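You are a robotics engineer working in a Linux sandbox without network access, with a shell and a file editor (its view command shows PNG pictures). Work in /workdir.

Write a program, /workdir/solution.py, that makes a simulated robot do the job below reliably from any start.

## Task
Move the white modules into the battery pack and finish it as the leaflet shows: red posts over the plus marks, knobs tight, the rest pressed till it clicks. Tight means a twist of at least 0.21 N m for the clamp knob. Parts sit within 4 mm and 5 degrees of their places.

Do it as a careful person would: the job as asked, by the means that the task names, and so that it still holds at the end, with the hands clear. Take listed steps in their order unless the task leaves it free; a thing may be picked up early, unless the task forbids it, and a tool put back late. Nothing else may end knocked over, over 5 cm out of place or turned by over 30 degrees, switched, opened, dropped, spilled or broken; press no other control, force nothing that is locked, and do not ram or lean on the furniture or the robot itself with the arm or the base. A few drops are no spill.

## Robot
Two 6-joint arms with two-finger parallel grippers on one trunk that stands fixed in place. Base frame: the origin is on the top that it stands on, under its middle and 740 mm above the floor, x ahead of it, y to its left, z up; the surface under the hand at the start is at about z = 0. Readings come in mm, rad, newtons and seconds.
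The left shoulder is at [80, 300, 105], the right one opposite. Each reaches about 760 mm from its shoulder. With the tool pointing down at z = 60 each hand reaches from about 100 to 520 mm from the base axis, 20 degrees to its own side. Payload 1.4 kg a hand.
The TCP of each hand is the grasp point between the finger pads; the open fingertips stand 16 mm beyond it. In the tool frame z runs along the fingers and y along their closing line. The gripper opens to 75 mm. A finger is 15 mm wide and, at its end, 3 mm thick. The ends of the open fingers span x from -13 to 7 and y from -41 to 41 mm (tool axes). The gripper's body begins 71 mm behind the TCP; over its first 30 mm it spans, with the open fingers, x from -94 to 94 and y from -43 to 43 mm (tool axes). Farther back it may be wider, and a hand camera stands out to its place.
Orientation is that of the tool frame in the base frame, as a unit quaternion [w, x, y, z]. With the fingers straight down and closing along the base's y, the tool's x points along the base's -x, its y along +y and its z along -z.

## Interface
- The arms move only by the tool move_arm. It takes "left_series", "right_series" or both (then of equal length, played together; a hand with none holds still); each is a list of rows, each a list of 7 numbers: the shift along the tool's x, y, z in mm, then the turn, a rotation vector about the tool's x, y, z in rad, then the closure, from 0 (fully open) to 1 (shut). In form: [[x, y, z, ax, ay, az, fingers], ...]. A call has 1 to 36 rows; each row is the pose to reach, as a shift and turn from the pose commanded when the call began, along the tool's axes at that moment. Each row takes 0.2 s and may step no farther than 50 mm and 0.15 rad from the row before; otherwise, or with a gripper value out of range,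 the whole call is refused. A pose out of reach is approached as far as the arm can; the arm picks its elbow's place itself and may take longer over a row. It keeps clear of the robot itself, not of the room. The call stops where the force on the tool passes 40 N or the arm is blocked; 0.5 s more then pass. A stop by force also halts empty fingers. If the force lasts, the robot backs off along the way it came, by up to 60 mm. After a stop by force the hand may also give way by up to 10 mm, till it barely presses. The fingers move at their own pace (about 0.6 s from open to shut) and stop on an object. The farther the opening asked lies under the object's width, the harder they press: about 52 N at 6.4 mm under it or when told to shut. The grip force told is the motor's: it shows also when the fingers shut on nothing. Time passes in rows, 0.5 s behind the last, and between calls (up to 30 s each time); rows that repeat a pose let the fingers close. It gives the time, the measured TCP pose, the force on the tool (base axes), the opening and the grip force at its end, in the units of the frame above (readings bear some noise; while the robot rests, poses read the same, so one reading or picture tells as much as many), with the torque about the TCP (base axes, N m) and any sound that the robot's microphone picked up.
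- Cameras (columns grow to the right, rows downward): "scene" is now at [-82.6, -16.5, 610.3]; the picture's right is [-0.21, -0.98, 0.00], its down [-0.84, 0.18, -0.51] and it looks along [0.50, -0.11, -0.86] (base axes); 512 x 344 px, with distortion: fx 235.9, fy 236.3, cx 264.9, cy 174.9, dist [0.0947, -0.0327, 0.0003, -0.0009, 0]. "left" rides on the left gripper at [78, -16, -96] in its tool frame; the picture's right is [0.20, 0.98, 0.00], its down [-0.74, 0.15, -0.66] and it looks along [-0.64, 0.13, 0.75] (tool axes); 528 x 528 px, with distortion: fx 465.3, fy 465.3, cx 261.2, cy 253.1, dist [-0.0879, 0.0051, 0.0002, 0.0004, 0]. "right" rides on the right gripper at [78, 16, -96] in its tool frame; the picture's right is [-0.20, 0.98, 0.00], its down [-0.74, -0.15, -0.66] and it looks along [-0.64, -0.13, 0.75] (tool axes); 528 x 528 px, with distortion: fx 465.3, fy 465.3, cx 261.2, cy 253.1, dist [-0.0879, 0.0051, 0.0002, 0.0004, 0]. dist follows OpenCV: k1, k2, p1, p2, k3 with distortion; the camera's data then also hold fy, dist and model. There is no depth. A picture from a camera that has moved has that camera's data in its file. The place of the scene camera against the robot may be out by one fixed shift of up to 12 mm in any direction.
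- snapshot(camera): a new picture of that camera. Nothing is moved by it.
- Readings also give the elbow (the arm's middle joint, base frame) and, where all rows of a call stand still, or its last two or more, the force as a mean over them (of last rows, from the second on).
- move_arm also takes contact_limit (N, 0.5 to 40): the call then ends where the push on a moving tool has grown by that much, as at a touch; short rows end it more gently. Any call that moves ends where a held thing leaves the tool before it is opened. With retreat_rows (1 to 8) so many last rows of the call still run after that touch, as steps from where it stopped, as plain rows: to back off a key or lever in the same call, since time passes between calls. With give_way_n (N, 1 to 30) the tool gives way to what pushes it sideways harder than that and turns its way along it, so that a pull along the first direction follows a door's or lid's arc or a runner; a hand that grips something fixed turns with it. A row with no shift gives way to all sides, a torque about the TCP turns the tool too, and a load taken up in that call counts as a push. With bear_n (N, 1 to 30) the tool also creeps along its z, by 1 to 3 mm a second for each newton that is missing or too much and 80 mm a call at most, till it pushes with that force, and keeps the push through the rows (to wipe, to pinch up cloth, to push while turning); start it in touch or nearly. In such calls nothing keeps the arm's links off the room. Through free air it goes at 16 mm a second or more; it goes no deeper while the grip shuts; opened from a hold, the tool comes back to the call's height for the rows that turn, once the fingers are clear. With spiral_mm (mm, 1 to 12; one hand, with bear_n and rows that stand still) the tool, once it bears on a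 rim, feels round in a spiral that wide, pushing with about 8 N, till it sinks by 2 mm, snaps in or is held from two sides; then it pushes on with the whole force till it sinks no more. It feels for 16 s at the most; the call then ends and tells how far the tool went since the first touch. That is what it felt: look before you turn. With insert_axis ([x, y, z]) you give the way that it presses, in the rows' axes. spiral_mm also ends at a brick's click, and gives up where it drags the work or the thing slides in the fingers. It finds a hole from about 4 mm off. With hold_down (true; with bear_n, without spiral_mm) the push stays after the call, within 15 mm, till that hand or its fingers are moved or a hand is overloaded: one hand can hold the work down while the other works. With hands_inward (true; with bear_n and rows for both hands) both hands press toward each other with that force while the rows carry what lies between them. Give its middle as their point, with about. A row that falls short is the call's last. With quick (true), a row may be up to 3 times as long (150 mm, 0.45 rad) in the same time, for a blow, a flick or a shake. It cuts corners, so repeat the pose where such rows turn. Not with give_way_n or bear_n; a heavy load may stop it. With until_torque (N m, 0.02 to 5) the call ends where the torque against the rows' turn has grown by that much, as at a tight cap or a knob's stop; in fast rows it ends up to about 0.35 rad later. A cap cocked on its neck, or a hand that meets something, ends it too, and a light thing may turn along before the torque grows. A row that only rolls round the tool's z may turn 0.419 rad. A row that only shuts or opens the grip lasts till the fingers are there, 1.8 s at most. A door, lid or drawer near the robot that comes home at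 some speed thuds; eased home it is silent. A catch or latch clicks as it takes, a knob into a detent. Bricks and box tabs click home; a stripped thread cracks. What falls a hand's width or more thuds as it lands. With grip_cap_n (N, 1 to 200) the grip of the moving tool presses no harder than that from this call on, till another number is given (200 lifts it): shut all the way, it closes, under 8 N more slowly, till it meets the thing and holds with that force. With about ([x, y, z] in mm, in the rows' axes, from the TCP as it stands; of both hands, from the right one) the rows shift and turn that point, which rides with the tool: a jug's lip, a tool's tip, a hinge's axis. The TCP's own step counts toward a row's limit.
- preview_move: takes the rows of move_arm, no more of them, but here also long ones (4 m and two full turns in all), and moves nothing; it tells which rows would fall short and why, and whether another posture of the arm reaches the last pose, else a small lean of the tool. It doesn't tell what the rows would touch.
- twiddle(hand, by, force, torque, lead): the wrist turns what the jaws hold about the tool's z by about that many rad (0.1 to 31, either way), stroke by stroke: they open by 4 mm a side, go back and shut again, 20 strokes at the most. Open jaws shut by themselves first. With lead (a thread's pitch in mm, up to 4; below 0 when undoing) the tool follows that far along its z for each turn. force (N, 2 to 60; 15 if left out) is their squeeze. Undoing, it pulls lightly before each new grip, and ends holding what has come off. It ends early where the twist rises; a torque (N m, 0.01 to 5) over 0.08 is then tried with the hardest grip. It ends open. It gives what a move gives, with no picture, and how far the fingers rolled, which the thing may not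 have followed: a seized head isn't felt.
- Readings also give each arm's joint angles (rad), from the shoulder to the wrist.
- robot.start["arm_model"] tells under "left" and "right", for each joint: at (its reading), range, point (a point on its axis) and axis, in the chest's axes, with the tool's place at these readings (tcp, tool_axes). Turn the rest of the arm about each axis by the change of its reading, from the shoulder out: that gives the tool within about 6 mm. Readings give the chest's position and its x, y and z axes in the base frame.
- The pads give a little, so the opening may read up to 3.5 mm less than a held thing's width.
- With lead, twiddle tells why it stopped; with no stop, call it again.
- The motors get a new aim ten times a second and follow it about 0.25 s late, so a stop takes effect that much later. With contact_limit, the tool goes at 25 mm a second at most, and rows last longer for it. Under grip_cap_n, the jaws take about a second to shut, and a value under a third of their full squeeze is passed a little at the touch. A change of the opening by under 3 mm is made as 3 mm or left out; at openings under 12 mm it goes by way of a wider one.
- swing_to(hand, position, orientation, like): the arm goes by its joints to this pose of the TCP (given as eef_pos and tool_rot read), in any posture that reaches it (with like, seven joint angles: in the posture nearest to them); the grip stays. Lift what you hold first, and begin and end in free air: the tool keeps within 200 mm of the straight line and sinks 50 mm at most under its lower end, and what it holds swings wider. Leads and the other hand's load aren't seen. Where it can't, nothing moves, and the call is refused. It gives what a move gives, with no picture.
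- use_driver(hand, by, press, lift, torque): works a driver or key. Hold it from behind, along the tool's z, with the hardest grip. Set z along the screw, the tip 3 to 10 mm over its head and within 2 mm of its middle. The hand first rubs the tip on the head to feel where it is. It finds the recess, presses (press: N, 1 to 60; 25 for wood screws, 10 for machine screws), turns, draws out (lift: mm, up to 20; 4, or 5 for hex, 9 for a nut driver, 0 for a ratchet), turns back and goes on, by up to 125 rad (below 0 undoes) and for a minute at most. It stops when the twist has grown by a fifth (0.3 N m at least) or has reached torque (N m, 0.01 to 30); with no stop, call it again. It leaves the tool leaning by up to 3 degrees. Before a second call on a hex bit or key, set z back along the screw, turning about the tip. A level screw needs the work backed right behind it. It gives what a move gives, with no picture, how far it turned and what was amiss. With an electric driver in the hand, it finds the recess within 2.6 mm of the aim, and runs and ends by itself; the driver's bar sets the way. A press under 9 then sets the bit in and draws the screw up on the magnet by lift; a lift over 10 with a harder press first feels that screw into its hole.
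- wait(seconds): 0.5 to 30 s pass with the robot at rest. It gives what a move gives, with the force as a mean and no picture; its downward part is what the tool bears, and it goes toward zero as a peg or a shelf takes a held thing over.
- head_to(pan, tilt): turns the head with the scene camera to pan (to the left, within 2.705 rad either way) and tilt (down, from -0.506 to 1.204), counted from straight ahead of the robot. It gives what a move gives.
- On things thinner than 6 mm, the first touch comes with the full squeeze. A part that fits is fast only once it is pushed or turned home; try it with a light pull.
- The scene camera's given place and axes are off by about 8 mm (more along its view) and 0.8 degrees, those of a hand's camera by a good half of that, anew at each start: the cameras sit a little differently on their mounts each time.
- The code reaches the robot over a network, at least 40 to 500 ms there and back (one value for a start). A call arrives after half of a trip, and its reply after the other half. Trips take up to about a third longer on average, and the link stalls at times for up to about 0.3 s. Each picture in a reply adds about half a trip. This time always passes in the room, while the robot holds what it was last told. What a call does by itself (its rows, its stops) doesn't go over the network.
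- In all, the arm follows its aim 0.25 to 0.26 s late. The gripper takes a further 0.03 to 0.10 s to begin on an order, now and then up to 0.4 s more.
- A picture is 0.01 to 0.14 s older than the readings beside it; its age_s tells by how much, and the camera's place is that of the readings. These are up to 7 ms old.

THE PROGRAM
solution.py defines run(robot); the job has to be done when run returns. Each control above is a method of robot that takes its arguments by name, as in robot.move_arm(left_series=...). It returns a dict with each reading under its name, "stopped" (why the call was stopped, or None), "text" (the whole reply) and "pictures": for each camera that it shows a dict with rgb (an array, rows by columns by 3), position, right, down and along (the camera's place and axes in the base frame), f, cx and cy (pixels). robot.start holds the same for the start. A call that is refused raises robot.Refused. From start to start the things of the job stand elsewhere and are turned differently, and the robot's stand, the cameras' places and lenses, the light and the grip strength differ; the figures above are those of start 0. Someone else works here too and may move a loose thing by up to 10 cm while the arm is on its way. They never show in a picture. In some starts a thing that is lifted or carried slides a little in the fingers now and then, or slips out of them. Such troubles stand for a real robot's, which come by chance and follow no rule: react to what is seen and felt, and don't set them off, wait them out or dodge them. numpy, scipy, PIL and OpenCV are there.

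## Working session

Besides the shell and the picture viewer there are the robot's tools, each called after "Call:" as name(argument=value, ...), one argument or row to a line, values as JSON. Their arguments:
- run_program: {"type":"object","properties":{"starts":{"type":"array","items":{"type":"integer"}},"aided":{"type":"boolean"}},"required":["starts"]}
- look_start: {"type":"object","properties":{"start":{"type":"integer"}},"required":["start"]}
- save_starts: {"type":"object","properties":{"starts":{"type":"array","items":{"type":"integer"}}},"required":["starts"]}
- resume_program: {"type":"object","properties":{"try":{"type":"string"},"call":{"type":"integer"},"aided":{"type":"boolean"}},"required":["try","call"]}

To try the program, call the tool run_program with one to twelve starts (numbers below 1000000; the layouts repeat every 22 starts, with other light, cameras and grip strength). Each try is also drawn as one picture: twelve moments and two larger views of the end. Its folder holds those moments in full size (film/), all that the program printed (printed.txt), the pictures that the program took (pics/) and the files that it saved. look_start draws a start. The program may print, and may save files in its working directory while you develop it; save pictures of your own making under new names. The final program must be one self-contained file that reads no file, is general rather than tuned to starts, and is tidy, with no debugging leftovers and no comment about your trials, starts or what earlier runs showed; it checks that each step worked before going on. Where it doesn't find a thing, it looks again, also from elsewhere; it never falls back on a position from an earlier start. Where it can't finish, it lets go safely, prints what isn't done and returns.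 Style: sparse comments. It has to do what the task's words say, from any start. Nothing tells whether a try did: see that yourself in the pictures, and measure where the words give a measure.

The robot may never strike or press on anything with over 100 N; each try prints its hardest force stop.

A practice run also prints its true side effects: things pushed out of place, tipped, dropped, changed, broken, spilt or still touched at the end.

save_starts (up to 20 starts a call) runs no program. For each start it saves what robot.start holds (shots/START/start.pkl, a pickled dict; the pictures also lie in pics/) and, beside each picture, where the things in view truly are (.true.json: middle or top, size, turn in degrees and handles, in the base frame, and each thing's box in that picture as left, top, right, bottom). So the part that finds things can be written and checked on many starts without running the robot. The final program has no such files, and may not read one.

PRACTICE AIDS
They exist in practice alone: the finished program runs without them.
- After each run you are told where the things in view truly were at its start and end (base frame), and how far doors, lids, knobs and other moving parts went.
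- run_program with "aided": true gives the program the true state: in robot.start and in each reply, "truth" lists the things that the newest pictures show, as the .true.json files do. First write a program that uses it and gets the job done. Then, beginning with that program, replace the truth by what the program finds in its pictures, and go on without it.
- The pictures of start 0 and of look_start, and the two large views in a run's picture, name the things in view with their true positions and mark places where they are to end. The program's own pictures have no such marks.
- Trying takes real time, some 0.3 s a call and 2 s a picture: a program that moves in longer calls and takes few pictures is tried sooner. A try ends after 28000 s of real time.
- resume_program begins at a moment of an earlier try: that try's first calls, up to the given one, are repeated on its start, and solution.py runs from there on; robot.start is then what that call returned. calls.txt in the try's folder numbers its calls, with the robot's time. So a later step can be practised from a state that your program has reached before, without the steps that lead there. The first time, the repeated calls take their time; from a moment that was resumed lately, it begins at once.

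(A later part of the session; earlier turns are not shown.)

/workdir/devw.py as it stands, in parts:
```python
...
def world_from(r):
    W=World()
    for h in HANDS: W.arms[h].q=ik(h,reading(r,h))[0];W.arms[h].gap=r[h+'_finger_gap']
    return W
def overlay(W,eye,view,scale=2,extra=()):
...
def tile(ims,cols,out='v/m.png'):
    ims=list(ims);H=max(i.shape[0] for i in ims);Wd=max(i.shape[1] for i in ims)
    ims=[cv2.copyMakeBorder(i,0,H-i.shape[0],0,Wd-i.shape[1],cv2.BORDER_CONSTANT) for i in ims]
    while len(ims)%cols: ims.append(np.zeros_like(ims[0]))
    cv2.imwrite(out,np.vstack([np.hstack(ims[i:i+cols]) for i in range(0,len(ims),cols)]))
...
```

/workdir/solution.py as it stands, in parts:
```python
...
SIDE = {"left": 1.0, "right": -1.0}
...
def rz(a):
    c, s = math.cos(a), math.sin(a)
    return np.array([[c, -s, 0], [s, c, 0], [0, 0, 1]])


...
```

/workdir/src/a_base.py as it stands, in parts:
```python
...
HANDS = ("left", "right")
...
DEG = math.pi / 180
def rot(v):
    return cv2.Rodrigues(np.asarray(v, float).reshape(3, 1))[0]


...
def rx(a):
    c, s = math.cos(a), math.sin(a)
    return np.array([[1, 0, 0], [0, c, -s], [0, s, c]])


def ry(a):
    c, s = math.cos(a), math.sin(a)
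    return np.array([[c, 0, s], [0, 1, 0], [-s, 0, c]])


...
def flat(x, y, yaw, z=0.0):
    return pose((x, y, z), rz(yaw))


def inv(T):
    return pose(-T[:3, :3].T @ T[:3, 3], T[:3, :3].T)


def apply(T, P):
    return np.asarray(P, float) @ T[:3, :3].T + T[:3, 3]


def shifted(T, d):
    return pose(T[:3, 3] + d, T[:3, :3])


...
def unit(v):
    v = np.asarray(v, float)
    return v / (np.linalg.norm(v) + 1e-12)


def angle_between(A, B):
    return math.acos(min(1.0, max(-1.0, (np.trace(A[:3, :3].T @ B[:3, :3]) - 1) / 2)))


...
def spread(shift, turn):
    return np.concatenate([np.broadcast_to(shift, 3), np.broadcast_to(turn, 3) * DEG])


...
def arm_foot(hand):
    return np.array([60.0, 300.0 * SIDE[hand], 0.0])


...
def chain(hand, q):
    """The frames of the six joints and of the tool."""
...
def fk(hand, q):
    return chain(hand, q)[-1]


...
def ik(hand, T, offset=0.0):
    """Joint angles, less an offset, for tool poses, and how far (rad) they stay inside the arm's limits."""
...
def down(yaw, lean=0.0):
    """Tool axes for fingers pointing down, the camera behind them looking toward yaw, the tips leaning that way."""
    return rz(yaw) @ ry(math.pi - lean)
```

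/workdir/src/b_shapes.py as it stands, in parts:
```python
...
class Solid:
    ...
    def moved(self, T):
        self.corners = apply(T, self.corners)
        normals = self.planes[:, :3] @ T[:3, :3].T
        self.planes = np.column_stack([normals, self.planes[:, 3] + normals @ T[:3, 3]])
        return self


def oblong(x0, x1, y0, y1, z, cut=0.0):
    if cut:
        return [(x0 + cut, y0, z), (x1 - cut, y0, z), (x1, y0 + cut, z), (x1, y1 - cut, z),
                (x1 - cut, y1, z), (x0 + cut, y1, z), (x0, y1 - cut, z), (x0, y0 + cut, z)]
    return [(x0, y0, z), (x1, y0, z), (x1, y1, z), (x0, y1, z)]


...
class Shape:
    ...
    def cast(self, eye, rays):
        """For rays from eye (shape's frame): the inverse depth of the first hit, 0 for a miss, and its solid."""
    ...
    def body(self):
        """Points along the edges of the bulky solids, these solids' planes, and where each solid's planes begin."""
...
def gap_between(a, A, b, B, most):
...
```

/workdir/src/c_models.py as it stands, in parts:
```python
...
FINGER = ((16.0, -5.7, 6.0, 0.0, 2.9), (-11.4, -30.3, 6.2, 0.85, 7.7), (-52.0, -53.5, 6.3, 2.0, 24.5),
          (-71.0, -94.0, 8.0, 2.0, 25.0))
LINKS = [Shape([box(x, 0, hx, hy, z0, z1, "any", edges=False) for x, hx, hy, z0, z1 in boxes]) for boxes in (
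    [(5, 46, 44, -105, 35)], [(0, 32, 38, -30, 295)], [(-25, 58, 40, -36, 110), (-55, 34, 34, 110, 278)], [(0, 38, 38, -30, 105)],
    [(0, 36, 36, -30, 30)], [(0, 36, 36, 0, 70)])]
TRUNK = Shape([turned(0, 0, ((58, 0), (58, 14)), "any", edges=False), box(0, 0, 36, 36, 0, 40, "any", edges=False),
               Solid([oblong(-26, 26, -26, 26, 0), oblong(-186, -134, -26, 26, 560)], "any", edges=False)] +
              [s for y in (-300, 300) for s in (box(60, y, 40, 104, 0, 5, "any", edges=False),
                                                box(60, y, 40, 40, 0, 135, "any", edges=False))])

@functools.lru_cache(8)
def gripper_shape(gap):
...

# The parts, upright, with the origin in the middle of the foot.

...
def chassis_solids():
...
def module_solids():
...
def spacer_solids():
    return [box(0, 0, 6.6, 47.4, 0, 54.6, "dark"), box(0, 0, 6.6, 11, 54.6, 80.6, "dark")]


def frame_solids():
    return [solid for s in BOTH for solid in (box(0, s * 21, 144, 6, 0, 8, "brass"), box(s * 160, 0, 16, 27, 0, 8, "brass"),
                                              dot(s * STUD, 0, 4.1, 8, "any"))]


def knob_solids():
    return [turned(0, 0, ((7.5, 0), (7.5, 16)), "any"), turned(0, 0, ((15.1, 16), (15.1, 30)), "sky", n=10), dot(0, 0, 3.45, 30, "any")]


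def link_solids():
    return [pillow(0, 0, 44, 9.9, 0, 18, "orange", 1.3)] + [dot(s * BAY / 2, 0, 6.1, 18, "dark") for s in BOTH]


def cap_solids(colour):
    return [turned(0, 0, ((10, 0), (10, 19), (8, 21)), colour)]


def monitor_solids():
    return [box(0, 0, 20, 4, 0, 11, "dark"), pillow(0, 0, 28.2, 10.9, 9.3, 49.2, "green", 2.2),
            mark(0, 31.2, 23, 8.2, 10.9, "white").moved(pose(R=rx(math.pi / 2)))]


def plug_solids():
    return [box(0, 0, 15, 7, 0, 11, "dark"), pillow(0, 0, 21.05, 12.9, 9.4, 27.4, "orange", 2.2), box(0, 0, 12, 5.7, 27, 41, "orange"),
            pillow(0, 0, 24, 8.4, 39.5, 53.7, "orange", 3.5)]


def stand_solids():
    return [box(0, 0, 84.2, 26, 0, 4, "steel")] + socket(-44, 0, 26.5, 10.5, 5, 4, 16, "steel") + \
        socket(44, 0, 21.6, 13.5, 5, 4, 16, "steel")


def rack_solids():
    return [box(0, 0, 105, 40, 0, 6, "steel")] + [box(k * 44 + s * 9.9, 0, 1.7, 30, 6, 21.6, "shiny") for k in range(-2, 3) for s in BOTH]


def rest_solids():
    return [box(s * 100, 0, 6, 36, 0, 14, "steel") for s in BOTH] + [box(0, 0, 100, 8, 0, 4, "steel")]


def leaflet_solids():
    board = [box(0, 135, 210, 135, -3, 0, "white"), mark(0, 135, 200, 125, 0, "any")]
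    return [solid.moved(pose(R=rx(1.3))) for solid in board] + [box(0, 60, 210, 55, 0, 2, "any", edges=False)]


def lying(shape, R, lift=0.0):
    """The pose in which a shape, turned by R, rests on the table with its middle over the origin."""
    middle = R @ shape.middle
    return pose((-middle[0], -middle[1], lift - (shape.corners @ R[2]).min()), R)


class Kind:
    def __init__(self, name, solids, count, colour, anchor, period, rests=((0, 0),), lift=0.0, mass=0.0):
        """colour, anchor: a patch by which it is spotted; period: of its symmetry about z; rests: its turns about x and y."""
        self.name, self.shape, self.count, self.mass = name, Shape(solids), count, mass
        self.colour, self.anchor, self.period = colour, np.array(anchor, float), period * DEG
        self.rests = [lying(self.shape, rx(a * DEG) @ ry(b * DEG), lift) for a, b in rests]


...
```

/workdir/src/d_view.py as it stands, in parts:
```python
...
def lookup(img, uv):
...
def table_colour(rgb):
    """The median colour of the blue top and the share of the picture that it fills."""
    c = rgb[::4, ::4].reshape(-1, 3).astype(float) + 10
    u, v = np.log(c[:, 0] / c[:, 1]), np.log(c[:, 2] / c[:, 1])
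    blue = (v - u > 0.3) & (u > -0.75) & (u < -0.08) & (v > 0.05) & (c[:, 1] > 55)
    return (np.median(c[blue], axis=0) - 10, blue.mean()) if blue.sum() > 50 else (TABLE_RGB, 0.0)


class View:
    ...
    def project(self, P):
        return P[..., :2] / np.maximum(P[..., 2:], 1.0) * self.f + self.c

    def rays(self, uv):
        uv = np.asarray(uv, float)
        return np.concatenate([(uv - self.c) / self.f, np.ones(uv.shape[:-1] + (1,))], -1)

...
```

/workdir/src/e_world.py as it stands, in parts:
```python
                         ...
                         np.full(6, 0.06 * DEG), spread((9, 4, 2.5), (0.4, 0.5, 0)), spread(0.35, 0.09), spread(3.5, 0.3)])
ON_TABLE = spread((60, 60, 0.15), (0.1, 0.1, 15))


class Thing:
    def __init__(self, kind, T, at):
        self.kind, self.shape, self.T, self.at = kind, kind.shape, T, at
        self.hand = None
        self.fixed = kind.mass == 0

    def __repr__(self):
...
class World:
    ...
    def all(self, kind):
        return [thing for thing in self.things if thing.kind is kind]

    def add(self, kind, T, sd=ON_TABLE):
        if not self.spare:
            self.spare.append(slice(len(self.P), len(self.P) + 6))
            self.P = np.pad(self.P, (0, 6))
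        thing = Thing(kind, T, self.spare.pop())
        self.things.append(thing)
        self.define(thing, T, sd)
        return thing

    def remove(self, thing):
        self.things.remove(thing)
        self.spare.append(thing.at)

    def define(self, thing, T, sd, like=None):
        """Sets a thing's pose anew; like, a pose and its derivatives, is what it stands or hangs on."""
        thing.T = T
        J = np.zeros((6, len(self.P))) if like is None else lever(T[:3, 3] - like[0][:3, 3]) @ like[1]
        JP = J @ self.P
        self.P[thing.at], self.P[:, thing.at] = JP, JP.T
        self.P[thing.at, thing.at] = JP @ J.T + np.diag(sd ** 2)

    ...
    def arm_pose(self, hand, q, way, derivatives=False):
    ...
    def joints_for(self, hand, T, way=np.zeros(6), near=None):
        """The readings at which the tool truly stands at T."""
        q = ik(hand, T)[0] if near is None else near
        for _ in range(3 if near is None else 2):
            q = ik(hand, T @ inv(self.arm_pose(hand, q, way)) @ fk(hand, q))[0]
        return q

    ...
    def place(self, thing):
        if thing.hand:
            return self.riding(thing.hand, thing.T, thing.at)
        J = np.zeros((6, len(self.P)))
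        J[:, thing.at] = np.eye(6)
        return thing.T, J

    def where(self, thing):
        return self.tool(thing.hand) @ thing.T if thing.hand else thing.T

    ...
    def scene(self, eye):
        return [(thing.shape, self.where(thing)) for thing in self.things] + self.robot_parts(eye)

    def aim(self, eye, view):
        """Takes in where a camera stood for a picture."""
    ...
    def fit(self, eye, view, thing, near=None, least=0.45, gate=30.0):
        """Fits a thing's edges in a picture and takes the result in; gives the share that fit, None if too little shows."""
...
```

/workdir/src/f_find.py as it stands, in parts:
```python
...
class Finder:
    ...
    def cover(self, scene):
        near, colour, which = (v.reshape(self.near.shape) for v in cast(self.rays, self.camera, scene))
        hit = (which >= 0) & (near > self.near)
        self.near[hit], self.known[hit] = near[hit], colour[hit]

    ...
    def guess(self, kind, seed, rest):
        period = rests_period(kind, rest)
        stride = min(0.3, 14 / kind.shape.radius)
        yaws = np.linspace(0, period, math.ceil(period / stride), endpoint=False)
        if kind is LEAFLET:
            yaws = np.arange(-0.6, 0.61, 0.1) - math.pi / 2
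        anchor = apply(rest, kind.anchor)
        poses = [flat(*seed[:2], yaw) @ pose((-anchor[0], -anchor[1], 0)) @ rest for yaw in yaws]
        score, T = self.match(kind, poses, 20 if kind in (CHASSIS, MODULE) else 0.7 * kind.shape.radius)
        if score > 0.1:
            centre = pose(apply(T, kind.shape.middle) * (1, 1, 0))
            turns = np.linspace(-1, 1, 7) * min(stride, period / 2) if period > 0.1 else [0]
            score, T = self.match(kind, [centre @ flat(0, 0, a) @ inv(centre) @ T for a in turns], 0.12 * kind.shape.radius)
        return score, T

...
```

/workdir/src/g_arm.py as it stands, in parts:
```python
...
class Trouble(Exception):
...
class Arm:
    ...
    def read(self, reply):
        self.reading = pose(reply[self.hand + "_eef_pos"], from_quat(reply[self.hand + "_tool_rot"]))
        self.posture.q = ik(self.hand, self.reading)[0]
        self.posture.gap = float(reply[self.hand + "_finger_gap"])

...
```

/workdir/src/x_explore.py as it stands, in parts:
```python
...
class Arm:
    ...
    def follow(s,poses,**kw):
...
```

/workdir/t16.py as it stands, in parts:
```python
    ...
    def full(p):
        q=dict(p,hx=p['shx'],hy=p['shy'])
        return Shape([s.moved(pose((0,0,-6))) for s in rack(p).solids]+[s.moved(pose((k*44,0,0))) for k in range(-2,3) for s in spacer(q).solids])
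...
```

```bash
cd /workdir; python - <<'E'
s=open('src/c_models.py').read()
def rep(a,b):
    global s
    assert a in s,a
    s=s.replace(a,b)
a=s.index('@functools.lru_cache(8)');b=s.index('# The parts, upright')
s=s[:a]+'''CASING = Shape([box(-42, 0, 54, 66, -105, -66, "any"), box(52, 0, 46, 42, -125, -70, "any")])


def finger_solids(gap):
    solids = []
    for s in (-1, 1):
        rings = [oblong(x0, x1, *sorted((s * (gap / 2 + i), s * (gap / 2 + o))), z) for z, x0, x1, i, o in FINGER]
        solids += [Solid(rings[k:k + 2], "dark", rims=False, ribs=False, edges=k < 2) for k in range(3)]
    return solids


@functools.lru_cache(32)
def fingers_shape(gap):
    return Shape(finger_solids(gap))


@functools.lru_cache(8)
def gripper_shape(gap):
    return Shape([box(-42, 0, 54, 75, -100, -63, "dark", edges=False)] + finger_solids(gap))


'''+s[b:]
a=s.index('def leaflet_solids');b=s.index('def lying')
s=s[:a]+'''def leaflet_solids():
    return [Solid([oblong(-218, 218, -2, 170, 0), oblong(-218, 218, 105, 170, 280)], "any", edges=False)]


'''+s[b:]
a=s.index('class Kind:')
s=s[:a]+'''class Grasp:
    def __init__(self, T, width, cost=0.0):
        self.T, self.width, self.cost = T, width, cost


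def pinches(point, across, width, leans, toward=(0, 0, -1), cost=0.0):
    """Grasps that close along across, with the ends of the pads on point, coming in along toward, leant by these degrees."""
    grasps = []
    for y in (unit(across), -unit(across)):
        for lean in leans:
            z = rot(y * lean * DEG) @ toward
            grasps.append(Grasp(pose(point - 10 * z, np.column_stack([np.cross(y, z), y, z])), width, cost))
    return grasps


def fan(most, step):
    return np.arange(-most, most + 1, step)


def all_round(z, width, count, first, leans):
    turns = (first + np.arange(count) / count) * math.pi
    return [g for a in turns for g in pinches((0, 0, z), (math.cos(a), math.sin(a), 0), width, leans)]


X, Y, Z = np.eye(3)


class Kind:
    def __init__(self, name, solids, count, colour, anchor, period, rests=((0, 0),), lift=0.0, mass=0.0, grasps=()):
        """colour, anchor: a patch by which it is spotted; period: of its symmetry about z; rests: its turns about x and y."""
        self.name, self.shape, self.count, self.mass = name, Shape(solids), count, mass
        self.colour, self.anchor, self.period = colour, np.array(anchor, float), period * DEG
        self.rests = [lying(self.shape, rx(a * DEG) @ ry(b * DEG), lift) for a, b in rests]
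        self.grasps = list(grasps)


CHASSIS = Kind("chassis", chassis_solids(), 1, "orange", (75, -94, 20), 360)
MODULE = Kind("module", module_solids(), 4, "red", (0, 43, 57), 360, mass=0.3, grasps=pinches((0, 0, 41), X, 50, fan(50, 10)))
SPACER = Kind("cooling spacer", spacer_solids(), 5, "dark", (0, 0, 50), 180, mass=0.04,
              grasps=pinches((0, 0, 70), X, 13.2, fan(40, 10)))
FRAME = Kind("clamp frame", frame_solids(), 1, "brass", (0, 0, 8), 180, lift=14, mass=0.15,
             grasps=[g for a in fan(32, 8) for g in pinches((0, 0, 7.3 + abs(a) / 12), Y, 54, [a], cost=abs(a - 16) / 20)])
KNOB = Kind("clamp knob", knob_solids(), 2, "sky", (0, 0, 26), 36, mass=0.02, grasps=all_round(26, 28.7, 5, 0.1, fan(36, 12)))
LINK = Kind("busbar link", link_solids(), 3, "orange", (0, 0, 14), 180, mass=0.04, grasps=pinches((0, 0, 15), Y, 19.8, fan(40, 10)))
CAP_GRASPS = all_round(16, 20, 6, 0, fan(36, 12))
RED_CAP = Kind("red cap", cap_solids("red"), 1, "red", (0, 0, 14), 1, mass=0.01, grasps=CAP_GRASPS)
BLACK_CAP = Kind("black cap", cap_solids("dark"), 1, "dark", (0, 0, 12), 1, mass=0.01, grasps=CAP_GRASPS)
MONITOR = Kind("cell monitor", monitor_solids(), 1, "green", (0, 0, 30), 360, ((-90, 0),), mass=0.04,
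               grasps=pinches((0, 0, 32), X, 56.4, fan(120, 6)) + pinches((0, 0, 39), Y, 21.8, fan(30, 10)))
PLUG = Kind("service plug", plug_solids(), 1, "orange", (0, 0, 30), 180, ((-90, 0),), mass=0.04,
            grasps=pinches((0, 0, 21), X, 42.1, fan(120, 6)) + pinches((0, 0, 46.5), Y, 16.8, fan(30, 10)))
STAND = Kind("plug stand", stand_solids(), 1, "steel", (0, 0, 4), 360)
RACK = Kind("spacer rack", rack_solids(), 1, "steel", (0, 0, 6), 180)
SLOTS = [pose((k * 44, 0, 6)) for k in range(-2, 3)]
FULL_RACK = Kind("full rack", rack_solids() + [s.moved(T) for T in SLOTS for s in spacer_solids()], 1, "dark", (0, 0, 45), 180)
REST = Kind("frame rest", rest_solids(), 1, "steel", (0, 0, 6), 180)
LEAFLET = Kind("leaflet", leaflet_solids(), 1, "white", (0, 0, 0), 360)
KINDS = (CHASSIS, FRAME, MODULE, LINK, PLUG, MONITOR, STAND, KNOB, RED_CAP, RACK, SPACER, REST, BLACK_CAP, LEAFLET)
'''
open('src/c_models.py','w').write(s)
E
cat > src/h_plan.py <<'E'


# Planning: room for the arm, paths, and the grasps and stopovers that bring a part to its place.

ROOMY = 15.0
READY = np.array([0.0, -0.35, 1.55, 1.25, 0.0, 0.0])


class Stop:
    """A place for a part; mouth is the height over it at which the part meets the rim of what takes it."""

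    def __init__(self, where, turn=0.0, mouth=0.0, base=None, final=False):
        self.where, self.turn, self.mouth, self.base, self.final = where, turn, mouth, base, final

    def pose(self, rise=0.0):
        return shifted(self.where() @ flat(0, 0, self.turn), (0, 0, rise))


def turns_of(kind):
    return np.arange(0, 2 * math.pi - 0.01, kind.period if kind.period > 1 else math.pi / 6)


def openings(width, picking):
    return [min(width + extra, FULL_GAP) for extra in ((20, 14, 9) if picking else (12, 7))]


class Planner:
    def __init__(self, world, ground):
        self.world, self.ground = world, ground

    def offset(self, hand):
        return self.world.x[self.world.at[hand]][OFFSET]

    def margin(self, hand, T):
        return ik(hand, T, self.offset(hand))[1]

    def obstacles(self, hand=None, without=None):
        found = [(t.shape, t.T) for t in self.world.things if not t.hand and t is not without] + [(TRUNK, np.eye(4))]
        for other in HANDS if hand else ():
            if other != hand:
                arm = self.world.arms[other]
                frames = chain(other, arm.q + self.offset(other))
                found += list(zip(LINKS, frames)) + [(CASING, frames[-1]), (fingers_shape(round(arm.gap)), frames[-1])]
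        return found

    @staticmethod
    def room_for(shape, T, obstacles, most=ROOMY):
        return min([most] + [gap_between(shape, T, other, at, most) for other, at in obstacles])

    def room(self, hand, T, gap, obstacles, held=None, most=ROOMY):
        """The least distance of arm, hand and load from the table and the obstacles; the bulkier parts need more."""
        frames = chain(hand, ik(hand, T)[0])
        parts = [(fingers_shape(round(gap)), T, 0), (CASING, T, 2)] + [(held.shape, T @ held.T, 0)] * bool(held)
        least = most
        for shape, at, extra in parts:
            least = min(least, apply(at, shape.hull)[:, 2].min() - extra,
                        self.room_for(shape, at, obstacles + [(LINKS[1], frames[1])], least + extra) - extra)
        for shape, at in list(zip(LINKS, frames))[2:]:
            least = min(least, apply(at, shape.hull)[:, 2].min() - 8, self.room_for(shape, at, obstacles, least + 8) - 8)
        return least

    def opening(self, hand, T, width, picking, obstacles):
        """The gap to open to at a grasp, and the room that is then left on the fingers' tighter side."""
        options = [(min(self.room(hand, T, gap, obstacles, most=8), (gap - width) / 2), gap) for gap in openings(width, picking)]
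        return max(options)[::-1]

    def clear_rise(self, thing, T):
        obstacles = self.obstacles(without=thing)
        rises = (h for h in range(20, 120, 8) if self.room_for(thing.shape, shifted(T, (0, 0, h)), obstacles) > 7)
        return next(rises, 120)

    def raised(self, hand, q, height):
        """A posture with the tool at that height: straight up as far as that goes, then by the shoulder."""
        T = fk(hand, q)
        for z in np.arange(T[2, 3] + 10, height + 5, 10):
            higher, margin = ik(hand, shifted(T, (0, 0, z - T[2, 3])))
            if margin < 0.08:
                break
            q = higher
        while fk(hand, q)[2, 3] < height - 6 and q[1] > -1.2:
            q = q - (0, 0.02, 0, 0, 0, 0)
        return q

    def path(self, hand, goal):
        """Rows of joint readings from where the arm is to the readings goal, as low as there is room for."""
        arm, obstacles = self.world.arms[hand], self.obstacles(hand)

        def room_at(q):
            T = self.world.arm_pose(hand, q, arm.way)
            return self.room(hand, T, arm.gap, obstacles, arm.held), T[:3, 3]

        ends = [room_at(q) for q in (arm.q, goal)]
        low = max(fk(hand, q)[2, 3] for q in (arm.q, goal))
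        options = [[]] + [[self.raised(hand, q, low + h) for q in (arm.q, goal)] for h in (0, 25, 55, 90, 140, 200)]
        tucked = [np.concatenate([q[:1], READY[1:5], q[5:]]) for q in (arm.q, goal)]
        options += [[up[0], *tucked, up[1]] for up in options[3:6:2]] + [tucked]
        best = (-np.inf, None)
        for between in options:
            rows, least = rows_through(hand, [arm.q, *between, goal]), np.inf
            for q in rows[:-1]:
                room, at = room_at(q)
                least = min(least, room - min([ROOMY - 1] + [r - 2 + 0.2 * np.linalg.norm(at - p) for r, p in ends]))
                if least < min(best[0], 0):
                    break
            if least >= 0:
                return rows
            best = max(best, (least, rows), key=lambda option: option[0])
        if best[0] < -8:
            raise Trouble(f"no free way for the {hand} arm")
        return best[1]

    def spots(self, thing, most=22):
        """Free places on the table, the roomiest first."""
        size = np.sort(thing.shape.high - thing.shape.low)[1] / 2
        room = self.ground.room(self.obstacles(without=thing))
        cells = self.ground.points
        usable = (room > size + 14) & (cells[..., 0] > 70) & (cells[..., 0] < 540) & (np.abs(cells[..., 1]) < 560)
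        merit = np.where(usable, np.minimum(room - size, 70) - 0.12 * np.abs(cells[..., 1]), -np.inf)
        found = []
        while len(found) < most and np.isfinite(merit.max()):
            found.append(cells[np.unravel_index(merit.argmax(), merit.shape)])
            merit[np.linalg.norm(cells - found[-1], axis=-1) < 55] = -np.inf
        return found

    def table_stops(self, thing):
        return [Stop(lambda T=flat(*spot[:2], yaw) @ rest: T) for spot in self.spots(thing) for rest in thing.kind.rests[:1]
                for yaw in np.arange(12) * math.pi / 6]

    def costs(self, grasps, poses, rises, margins):
        """For each pose of a part, hand and grasp: how awkward it is, by the arm's limits and the tool's lean."""
        tools = np.array(poses)[:, None] @ np.array([g.T for g in grasps])
        lean = np.arccos(np.clip(-tools[..., 2, 2], -1, 1))
        lowest = np.minimum((tools[..., 2, :3] @ CASING.hull.T).min(-1) - 3, (tools[..., 2, :3] @ fingers_shape(40).hull.T).min(-1))
        base = np.where((lean < 1.12) & (lowest + tools[..., 2, 3] > 0.5), 1.5 * lean ** 2 + [g.cost for g in grasps], np.inf)
        above = tools.copy()
        above[..., 2, 3] += np.array(rises)[:, None]
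        costs = []
        for hand in HANDS:
            margin = np.minimum(self.margin(hand, tools), self.margin(hand, above) + 0.02)
            costs.append(np.where(margin > margins, base + 30 * np.maximum(0.3 - margin, 0) ** 2, np.inf))
        return np.stack(costs, 1)

    def route(self, thing, goals, stopovers=(), shunned=()):
        """The cheapest way to one of the goals: its cost, and hand, grasp and stop of its first leg; None if there is none."""
        best = self.search(thing, goals, [], shunned)
        if best is None or best[0] > 4:
            best = self.search(thing, goals, list(stopovers) + self.table_stops(thing), shunned)
        return best

    def search(self, thing, goals, stopovers, shunned):
        grasps, margins = list(thing.kind.grasps), np.full(len(thing.kind.grasps), 0.085)
        if thing.hand:
            grasps, margins = grasps + [Grasp(inv(thing.T), thing.width)], np.append(margins, 0.035)
        stops = [None] + goals + stopovers
        poses = [self.world.where(thing)] + [stop.pose() for stop in stops[1:]]
        rises = [20] + [self.clear_rise(thing, goals[0].pose())] * len(goals) + [25 + stop.mouth for stop in stopovers]
        cost = self.costs(grasps, poses, rises, margins)
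        if thing.kind is KNOB:
            cost[1:1 + len(goals)] += [25 * (1 + g.T[2, 2]) ** 0.5 for g in grasps]
        for hand, grasp in shunned:
            cost[0, HANDS.index(hand), grasps.index(grasp)] += 2.5
        puts, picks = cost.reshape(len(stops), -1), cost.reshape(len(stops), -1).copy()
        if thing.hand:
            picks[:, len(grasps) - 1::len(grasps)] = picks[0] = np.inf
            picks[0, (HANDS.index(thing.hand) + 1) * len(grasps) - 1] = 0
        obstacles, checked = self.obstacles(without=thing), {(0, picks[0].argmin(), True)} if thing.hand else set()
        for _ in range(400):
            total, legs = cheapest(picks, puts, len(goals))
            if not np.isfinite(total):
                return None
            ends = [end for start, label, stop in legs for end in ((start, label, True), (stop, label, False))]
            if checked.issuperset(ends):
                break
            for node, label, picking in set(ends) - checked:
                checked.add((node, label, picking))
                hand, grasp = HANDS[label // len(grasps)], grasps[label % len(grasps)]
                room = self.opening(hand, poses[node] @ grasp.T, grasp.width, picking, obstacles)[1]
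                least = 0.8 if grasp in thing.kind.grasps else -0.5
                (picks if picking else puts)[node, label] += 0.15 * max(6 - room, 0) if room > least else np.inf
                if node > len(goals) and not stops[node].base and self.room_for(thing.shape, poses[node], obstacles) < 12:
                    puts[node] = np.inf
        else:
            return None
        _, label, stop = legs[0]
        return total, HANDS[label // len(grasps)], grasps[label % len(grasps)], stops[stop]

    def view_pose(self, hand, target, distance, aside=0.0):
        """A free pose of the tool from which its camera sees a point, from about that far and that far round."""
        arm, mount, obstacles = self.world.arms[hand], self.world.mount(hand), self.obstacles(hand)
        bearing = math.atan2(*(target - arm_foot(hand))[1::-1])
        eye, sight = mount[:3, 3], mount[:3, :3] @ unit((0, -0.2, 1))
        options = []
        for turn in np.arange(-1.8, 1.81, 0.3):
            for lean in np.arange(-0.6, 0.7, 0.15):
                for farther in (1, 1.2, 1.5, 0.85):
                    R = down(bearing + turn, lean)
                    options.append((abs(turn - aside) + 1.5 * abs(lean + 0.3) + 3 * abs(farther - 1),
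                                    pose(target - R @ (eye + sight * distance * farther), R)))
        margins = self.margin(hand, np.array([T for _, T in options]))
        for _, T in sorted((o for o, m in zip(options, margins) if m > 0.1), key=lambda o: o[0])[:60]:
            if T[2, 3] > 60 and self.room(hand, T, arm.gap, obstacles, arm.held, 30) > 25:
                return T
        return None


def cheapest(picks, puts, goals, stopover=3.0):
    """The cheapest chain of at most four legs from node 0 to one of the next nodes: its cost and (start, label, stop) of each."""
    labels = np.arange(picks.shape[1])
    to = puts[1:1 + goals].argmin(0) + 1
    values, steps = [puts[to, labels]], [(to, None)]
    for _ in range(3 * (len(picks) > 1 + goals)):
        onward = picks + values[-1]
        onward[:1 + goals] = np.inf
        through = puts + onward.min(1)[:, None] + stopover
        to = through.argmin(0)
        values.append(through[to, labels])
        steps.append((to, onward.argmin(1)))
    totals = picks[0] + np.array(values)
    depth, label = np.unravel_index(totals.argmin(), totals.shape)
    legs, start = [], 0
    for to, following in steps[depth::-1]:
        legs.append((start, label, to[label]))
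        start, label = to[label], None if following is None else following[to[label]]
    return float(totals.min()), legs


def rows_through(hand, postures):
    """Joint readings, row by row, along straight lines between postures, slowing down at each."""
    rows = []
    for a, b in zip(postures, postures[1:]):
        poses = [fk(hand, a + s * (b - a)) for s in np.linspace(0, 1, 6)]
        length = sum(max(np.linalg.norm(B[:3, 3] - A[:3, 3]) / 36, angle_between(A, B) / 0.11) for A, B in zip(poses, poses[1:]))
        count = math.ceil(length) + 3
        speed = np.minimum(np.minimum(np.arange(count) + 1, count - np.arange(count) - 0.5), 3)
        rows += [a + s * (b - a) for s in np.cumsum(speed) / speed.sum()] if length > 0.01 else []
    return rows or [postures[-1]]
E
```

```text
(no output)
```

```bash
cd /workdir; python - <<'E'
s=open('src/f_find.py').read()
def rep(a,b):
    global s
    assert a in s,a
    s=s.replace(a,b)
rep('''        if kind is LEAFLET:
            yaws = np.arange(-0.6, 0.61, 0.1) - math.pi / 2
''','')
s+='''

def find_leaflet(view, camera):
    """The leaflet's pose by its lower edge: paper behind it, bare table before it and beside its ends."""
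    def strip(x0, x1, y0, y1):
        return np.array([(x, y, 0) for x in np.linspace(x0, x1, 9) for y in (y0, y1)])

    parts = (("white", strip(-200, 200, 5, 14)), ("table", strip(-200, 200, -14, -7)), ("table", strip(224, 250, -4, 12)),
             ("table", strip(-250, -224, -4, 12)), ("white", strip(170, 200, 5, 14)), ("white", strip(-200, -170, 5, 14)))
    places = np.stack(np.meshgrid(np.arange(330, 740, 4), np.arange(-520, 521, 8), 0), -1).reshape(-1, 1, 3)
    best, into = (0.0, None), inv(camera)
    for yaw in np.arange(-0.5, 0.51, 0.04) - math.pi / 2:
        score, left = np.ones(len(places)), np.arange(len(places))
        for colour, points in parts:
            uv = view.project(apply(into, places[left] + points @ rz(yaw).T))
            score[left] *= 0.15 + 0.85 * lookup(view.like(colour) * view.valid, uv).mean(1)
            left = left[score[left] > max(best[0], 0.02)]
            if not len(left):
                break
        else:
            k = left[score[left].argmax()]
            best = (float(score[k]), flat(*places[k, 0, :2], yaw))
    return best


class Ground:
    """Where the table has been seen, in cells of 10 mm."""

    def __init__(self):
        self.points = np.stack(np.meshgrid(np.arange(-150, 851, 10.0), np.arange(-950, 951, 10.0), 0.0), -1)[:, :, 0]
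        self.table = np.zeros(self.points.shape[:2], bool)
        self.bare = self.table.copy()

    def under(self, scene):
        mask = np.zeros(self.table.shape, np.uint8)
        for shape, T in scene:
            for solid in shape.solids if shape is TRUNK else [shape]:
                cells = (apply(T, solid.corners) - self.points[0, 0])[:, :2] / 10
                cv2.fillConvexPoly(mask, cv2.convexHull(np.round(cells).astype(np.int32)), 1)
        return mask

    def note(self, view, camera, things):
        Q = apply(inv(camera), self.points)
        bare = (Q[..., 2] > 50) & (Q[..., 2] < 1100) & (lookup(view.like("table") * view.valid, view.project(Q)) > 0.6)
        self.bare |= bare
        self.table |= bare | (cv2.dilate(self.under([(t.shape, t.T) for t in things]), np.ones((3, 3), np.uint8)) > 0)

    def room(self, obstacles):
        free = cv2.morphologyEx(self.table.astype(np.uint8), cv2.MORPH_CLOSE, np.ones((2, 2), np.uint8)) & ~self.under(obstacles)
        return 10 * cv2.distanceTransform(free, cv2.DIST_L2, 5)

    def unexplained(self, scene):
        """For each cell, how much table about it has neither been seen bare nor lies by something known."""
        outline = np.zeros(self.table.shape, np.uint8)
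        solid = cv2.morphologyEx(self.table.astype(np.uint8), cv2.MORPH_OPEN, np.ones((5, 5), np.uint8))
        cv2.fillConvexPoly(outline, cv2.convexHull(cv2.findNonZero(solid)), 1)
        known = cv2.dilate(self.under(scene), np.ones((3, 3), np.uint8))
        return cv2.GaussianBlur((cv2.erode(outline, np.ones((5, 5), np.uint8)) & ~known & ~self.bare).astype(np.float32), (0, 0), 3)


SEARCH_ORDER = ((CHASSIS,), (FRAME, MODULE, FULL_RACK), (LINK, PLUG, MONITOR, KNOB), (STAND,), (SPACER, RED_CAP, BLACK_CAP))


class Eyes:
    def __init__(self, robot, world):
        self.robot, self.world, self.ground = robot, world, Ground()
        self.tables = {eye: [] for eye in world.at}

    def view_of(self, eye, picture):
        colour, share = table_colour(picture["rgb"])
        if share > 0.12:
            self.tables[eye].append(colour)
        view = View(picture, np.median(self.tables[eye], axis=0) if self.tables[eye] else colour)
        self.world.aim(eye, view)
        return view

    def take(self, eye):
        return self.view_of(eye, self.robot.snapshot(camera=eye)["pictures"][eye])

    def lacks(self, kind):
        if kind is FULL_RACK:
            return not self.world.all(RACK) and not self.world.all(SPACER)
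        return len(self.world.all(kind)) < kind.count and (kind is not SPACER or not self.lacks(FULL_RACK))

    def missing(self):
        return [kind for group in SEARCH_ORDER for kind in group if self.lacks(kind)]

    def shown(self, eye, view, thing):
        """The share of a thing that should show in a picture, and how much of that shows bare table instead."""
        camera, T = self.world.camera(eye)[0], self.world.where(thing)
        Q = apply(inv(camera) @ T, thing.shape.hull)
        uv = view.project(Q)
        if Q[:, 2].max() < 30 or np.any(uv.max(0) < 0) or np.any(uv.min(0) > (view.w, view.h)):
            return 0.0, 0.0
        low, high = np.maximum(uv.min(0), -300), np.minimum(uv.max(0), 830)
        uv = np.stack(np.meshgrid(*np.linspace(low, high, 22).T), -1).reshape(-1, 2)
        uv = uv[cast(view.rays(uv), camera, [(thing.shape, T)])[2] == 0]
        if not len(uv):
            return 0.0, 0.0
        free = (cast(view.rays(uv), camera, self.world.scene(eye))[2] == self.world.things.index(thing)) * lookup(view.valid, uv)
        return float(free.mean()), float(free @ lookup(view.like("table"), uv) / (free.sum() + 1))

    def in_range(self, eye, things, farthest):
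        camera, order = self.world.camera(eye)[0], []
        for thing in things:
            x, y, z = apply(inv(camera) @ self.world.where(thing), thing.shape.middle)
            if z < farthest + thing.shape.radius and max(abs(x), abs(y)) < (1.15 if eye == "scene" else 0.6) * z + 1.3 * thing.shape.radius:
                order.append(thing)
        return sorted(order, key=lambda t: KINDS.index(t.kind))

    def track(self, eye, view, things, farthest=520):
        """Fits the things that are in range; gives those that fit."""
        return [t for t in self.in_range(eye, things, farthest) if (self.world.fit(eye, view, t, least=FITS) or 0) >= FITS]

    def look(self, eye, view=None):
        """Takes in a picture: known things are fitted, those that have gone are dropped, missing ones are sought."""
        view, world = view or self.take(eye), self.world
        farthest = 520 if eye in HANDS else 1100
        known = [t for t in world.things if t.sure and t.kind is not LEAFLET and not t.hand]
        fitted = self.track(eye, view, known, farthest)
        for thing in self.in_range(eye, known, farthest):
            if thing not in fitted and thing.loose:
                share, bare = self.shown(eye, view, thing)
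                if share > 0.5 and bare > 0.55:
                    world.remove(thing)
        fitted += self.discover(eye, view)
        self.ground.note(view, world.camera(eye)[0], [t for t in world.things if t.sure and not t.hand])
        return fitted

    def discover(self, eye, view):
        world, found, doubted = self.world, [], []
        for thing in self.in_range(eye, [t for t in world.things if not t.sure and eye in HANDS], 520):
            share, bare = self.shown(eye, view, thing)
            if share > 0.6:
                doubted.append((thing, bare))
        for thing, _ in doubted:
            world.remove(thing)
        finder = Finder(world, eye, view) if self.missing() else None
        for group in SEARCH_ORDER:
            guesses = [(*guess, kind) for kind in group if self.lacks(kind) for guess in finder.guesses(kind, 0.22)]
            for _, T, kind in sorted(guesses, key=lambda guess: -guess[0]):
                if self.lacks(kind) and self.is_vacant(kind, T):
                    new = self.confirm(eye, view, kind, T)
                    finder.cover([(thing.shape, thing.T) for thing in new])
                    found += new
        for thing, bare in doubted:
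            if bare < 0.5 and thing.doubts < 2 and self.lacks(thing.kind) and self.is_vacant(thing.kind, thing.T):
                world.add(thing.kind, thing.T, spread((5, 5, 0.5), (1, 1, 10))).doubts = thing.doubts + 1
        return found

    def is_vacant(self, kind, T):
        others = [(t.shape, t.T) for t in self.world.things if not t.hand] + [(TRUNK, np.eye(4))]
        centre = apply(T, kind.shape.middle)[None]
        return all(gap_between(kind.shape, T, shape, at, 1) > -4.5 and shape.distance(apply(inv(at), centre), 1) > 0
                   for shape, at in others)

    def confirm(self, eye, view, kind, T):
        """Adds a thing where its edges bear the guess out, with what belongs to it."""
        world, close = self.world, eye in HANDS
        least = 0.5 if close else 0.4
        thing = world.add(kind, T, LYING if kind in (MONITOR, PLUG) else ON_TABLE)
        if (world.fit(eye, view, thing, spread(3, 3), least) or 0) < least:
            world.remove(thing)
            return []
        thing.sure = kind is CHASSIS or close and self.shown(eye, view, thing)[0] > (0.6 if thing.shape.radius < 100 else 0.4)
        like, tight = world.place(thing), spread((1, 1, 0.1), (0.2, 0.2, 0.7))
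        if kind is FULL_RACK and thing.sure:
            new = [world.add(part, thing.T @ at, tight, like) for part, at in [(RACK, np.eye(4))] + [(SPACER, at) for at in SLOTS]]
            world.remove(thing)
        elif kind is FRAME and thing.sure and not world.all(REST):
            new = [thing, world.add(REST, shifted(thing.T, (0, 0, -14)), 3 * tight, like)]
        else:
            return [thing]
        for part in new:
            part.sure = True
        return new
'''
s=s.replace('''        if kind is FULL_RACK:
            return not self.world.all(RACK) and not self.world.all(SPACER)
        return len(self.world.all(kind)) < kind.count and (kind is not SPACER or not self.lacks(FULL_RACK))
''','''        if kind in (FULL_RACK, SPACER) and bool(self.world.all(RACK)) != (kind is SPACER):
            return False
        return len(self.world.all(kind)) < kind.count
''')
s=s.replace("SEARCH_ORDER = (","FITS = 0.38\nSEARCH_ORDER = (",1)
open('src/f_find.py','w').write(s)

s=open('src/e_world.py').read()
rep('''        self.hand = None
        self.fixed = kind.mass == 0
''','''        self.hand, self.width = None, 0.0
        self.loose, self.sure, self.doubts = kind.mass > 0, False, 0
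''')
rep('def add(self, kind, T, sd=ON_TABLE):','def add(self, kind, T, sd, like=None):')
rep('self.define(thing, T, sd)\n        return thing','self.define(thing, T, sd, like)\n        return thing')
rep('(0.1, 0.1, 15))\n','(0.1, 0.1, 15))\nLYING = spread((60, 60, 0.8), (2.5, 2.5, 15))\n')
open('src/e_world.py','w').write(s)

s=open('src/c_models.py').read()
rep('STAND, KNOB, RED_CAP, RACK,','STAND, KNOB, RED_CAP, FULL_RACK, RACK,')
open('src/c_models.py','w').write(s)

s=open('src/h_plan.py').read()
rep("self.world, self.ground = world, ground","self.world, self.ground = world, ground\n        self.headroom = 100.0")
rep("held=None, most=ROOMY):","held=None, most=ROOMY, floor=0.0):")
rep("least = min(least, apply(at, shape.hull)[:, 2].min() - extra,","least = min(least, apply(at, shape.hull)[:, 2].min() - extra - floor,")
rep("return self.room(hand, T, arm.gap, obstacles, arm.held), T[:3, 3]","return self.room(hand, T, arm.gap, obstacles, arm.held, floor=self.headroom), T[:3, 3]")
rep("if T[2, 3] > 60 and self.room(hand, T, arm.gap, obstacles, arm.held, 30) > 25:","if self.room(hand, T, arm.gap, obstacles, arm.held, 30, self.headroom) > 25:")
open('src/h_plan.py','w').write(s)
E
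cat > src/i_cell.py <<'E'


# Both arms and the cameras together: getting about, and finding what is on the table.

PARKED = np.array([1.35, -0.45, 1.35, 1.2, 0.0, 0.0])


class Cell:
    def __init__(self, robot):
        self.robot, self.world = robot, World()
        self.arms = {hand: Arm(robot, self.world, hand) for hand in HANDS}
        self.arms["left"].other, self.arms["right"].other = self.arms["right"], self.arms["left"]
        self.eyes = Eyes(robot, self.world)
        self.planner = Planner(self.world, self.eyes.ground)
        self.parked = set()

    def go(self, hand, q):
        self.planner.headroom = 90.0 if self.eyes.missing() else 25.0
        self.arms[hand].follow(self.planner.path(hand, q))

    def park(self, hand):
        if hand not in self.parked:
            self.go(hand, PARKED * (SIDE[hand], 1, 1, 1, 1, 1))
            self.parked.add(hand)

    def take_up(self, hand):
        """Makes a hand the working one, with the other out of its way."""
        self.park(self.arms[hand].other.hand)
        self.parked.discard(hand)
        return self.arms[hand]

    def travel(self, hand, T):
        self.go(hand, self.take_up(hand).joints_for(T))

    def nearer_hand(self, point):
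        return "left" if point[1] > 0 else "right"

    def look_at(self, point, distance=330.0, aside=0.0, hand=None):
        """Looks at a point with a hand's camera; gives the things that fit, or None where there is no such view."""
        point = np.asarray(point, float)
        hand = hand or self.nearer_hand(point)
        self.take_up(hand)
        T = self.planner.view_pose(hand, point, distance, aside)
        if T is None:
            return None
        try:
            self.travel(hand, T)
        except Trouble:
            return None
        return self.eyes.look(hand)

    def scan(self, pans=(0.0, 0.6, -0.6), tilt=1.0):
        for hand in HANDS:
            self.park(hand)
        for pan in pans:
            self.robot.head_to(pan=pan, tilt=tilt)
            view = self.eyes.take("scene")
            if not self.world.all(LEAFLET):
                score, T = find_leaflet(view, self.world.camera("scene")[0])
                if score > 0.1:
                    self.world.add(LEAFLET, T, spread(5, 1)).sure = True
            self.eyes.look("scene", view)

    def lift_clear(self):
        """Raises both hands from where they start, straight up."""
        for hand, arm in self.arms.items():
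            arm.follow(rows_through(hand, [arm.posture.q, self.planner.raised(hand, arm.posture.q, 240)]))

    def calibrate(self, hand):
        chassis = self.world.all(CHASSIS)[0]
        middle = apply(chassis.T, (0, -24, 10))
        toward = unit((arm_foot(hand) - middle) * (1, 1, 0)) * max(np.linalg.norm(arm_foot(hand) - middle) - 520, 0)
        for distance, aside in ((400, 0), (300, 0.9), (300, -0.9)):
            self.look_at(middle + toward, distance, aside, hand)

    def confirm_all(self):
        tries = {}
        for _ in range(30):
            places = [apply(t.T, t.shape.middle) for t in self.world.things if not t.sure]
            places = [(p, tuple(np.round(p[:2] / 60))) for p in places]
            places = [(p, key) for p, key in places if tries.get(key, 0) < 3]
            if not places:
                break
            place, key = min(places, key=lambda entry: (self.nearer_hand(entry[0]) in self.parked, entry[0][0]))
            tries[key] = tries.get(key, 0) + 1
            self.look_at(place, 300, (0, 0.9, -0.9)[tries[key] - 1])

    def search(self, kinds, near=None, looks=24):
        """Looks over the parts of the table that nothing accounts for, till none of these kinds is missing."""
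        ground, fresh = self.eyes.ground, 1.0
        for count in range(looks):
            self.confirm_all()
            if not set(kinds) & set(self.eyes.missing()):
                return
            worth = (ground.unexplained(self.planner.obstacles()) + 0.01 * ground.table) * fresh
            worth *= np.min([np.linalg.norm(ground.points - arm_foot(hand), axis=-1) for hand in HANDS], axis=0) < 720
            if near is not None:
                worth = worth / (1 + (np.linalg.norm(ground.points - near, axis=-1) / 120) ** 2)
            place = ground.points[np.unravel_index(worth.argmax(), worth.shape)]
            fresh = fresh * (1 - 0.85 * np.exp(-(np.linalg.norm(ground.points - place, axis=-1) / 90) ** 2))
            self.look_at(place, 330, (0, 0.8, -0.8)[count % 3])
        self.confirm_all()

    def survey(self):
        for hand in HANDS:
            self.world.fit(hand, self.eyes.view_of(hand, self.robot.start["pictures"][hand]), None)
        self.lift_clear()
        self.scan()
        if not self.world.all(CHASSIS):
            self.scan((0.3, -0.3), 0.85)
            self.search([CHASSIS])
        if not self.world.all(CHASSIS):
            raise Trouble("the chassis was not found")
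        for hand in HANDS:
            self.calibrate(hand)
        self.search(KINDS)
E
cat > src/x_log.py <<'E'
import os, sys, time, pickle, traceback
np.set_printoptions(precision=2,suppress=True,linewidth=170)
class Log:
    def __init__(s,robot):
        s.robot=robot; s.calls=[]; s.start=robot.start; s.Refused=robot.Refused; s.note=None; s.base=0
    def __getattr__(s,name):
        if name.startswith('__'): raise AttributeError(name)
        def f(**kw):
            r=getattr(s.robot,name)(**kw)
            s.calls.append((name,kw,r,s.note)); return r
        return f
    def save(s): pickle.dump((s.start,s.calls),open('log.pkl','wb'))
    @property
    def n(s): return s.base+len(s.calls)
E
cat > src/x_run.py <<'E'
def run(robot):
    robot=Log(robot);t0=time.time()
    try:
        cell=Cell(robot);cell.survey()
        print(len(robot.calls),sum(c[0]=='snapshot' for c in robot.calls),'%.0fs'%(time.time()-t0),'missing',cell.eyes.missing() and [k.name for k in cell.eyes.missing()],[t for t in cell.world.things if not t.sure])
    except Exception: traceback.print_exc(file=sys.stdout)
    robot.save()
E
mv src/x_explore.py x_explore_old.py
cat > mk.sh <<'E'
#!/bin/sh
cat /workdir/src/[a-w]_*.py /workdir/src/x_log.py /workdir/src/x_run.py > /workdir/solution.py && python -m py_compile /workdir/solution.py
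E
chmod +x mk.sh; ./mk.sh
cat > t12.py <<'E'
exec(open('devw.py').read())
ims=[]
for s in (3,5,10,17):
    st,calls=pickle.load(open(f'runs/005_start{s}/log.pkl','rb'))
    n,kw,r,note=[c for c in calls if c[3] and c[1].get('camera')=='scene'][0]
    W=world_from(note[2]['left']);E=Eyes(None,W);v=E.view_of('scene',r['pictures']['scene'])
    t0=time.time();sc,T=find_leaflet(v,W.camera('scene')[0]);print(s,'leaflet',sc,T[:3,3],time.time()-t0);W.add(LEAFLET,T,spread(5,1)).sure=True
    E.look('scene',v);print(time.time()-t0,[k.name for k in E.missing()])
    im=overlay(W,'scene',v,1.55,[(t,t.kind.name[-6:]) for t in W.things])
    for p in v.project(apply(inv(W.camera('scene')[0])@T,LEAFLET.shape.body[0])): cv2.circle(im,(int(p[0]*1.55),int(p[1]*1.55)),1,(255,0,255))
    ims.append(im)
tile(ims,2)
E
export OMP_NUM_THREADS=1 OPENBLAS_NUM_THREADS=1; python t12.py
```

```text
3 leaflet 0.8701511671754638 [554.  88.   0.] 0.43828892707824707
9.592693567276001 []
5 leaflet 0.6611968003625018 [562.  -8.   0.] 0.4143521785736084
11.278270483016968 ['busbar link', 'service plug', 'red cap']
10 leaflet 0.7825761292940793 [614.  24.   0.] 0.4260995388031006
10.923285007476807 ['clamp knob']
17 leaflet 0.3425890505259209 [334. 352.   0.] 0.4331166744232178
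11.85771131515503 ['chassis', 'module', 'busbar link', 'cell monitor', 'clamp knob', 'plug stand']
```

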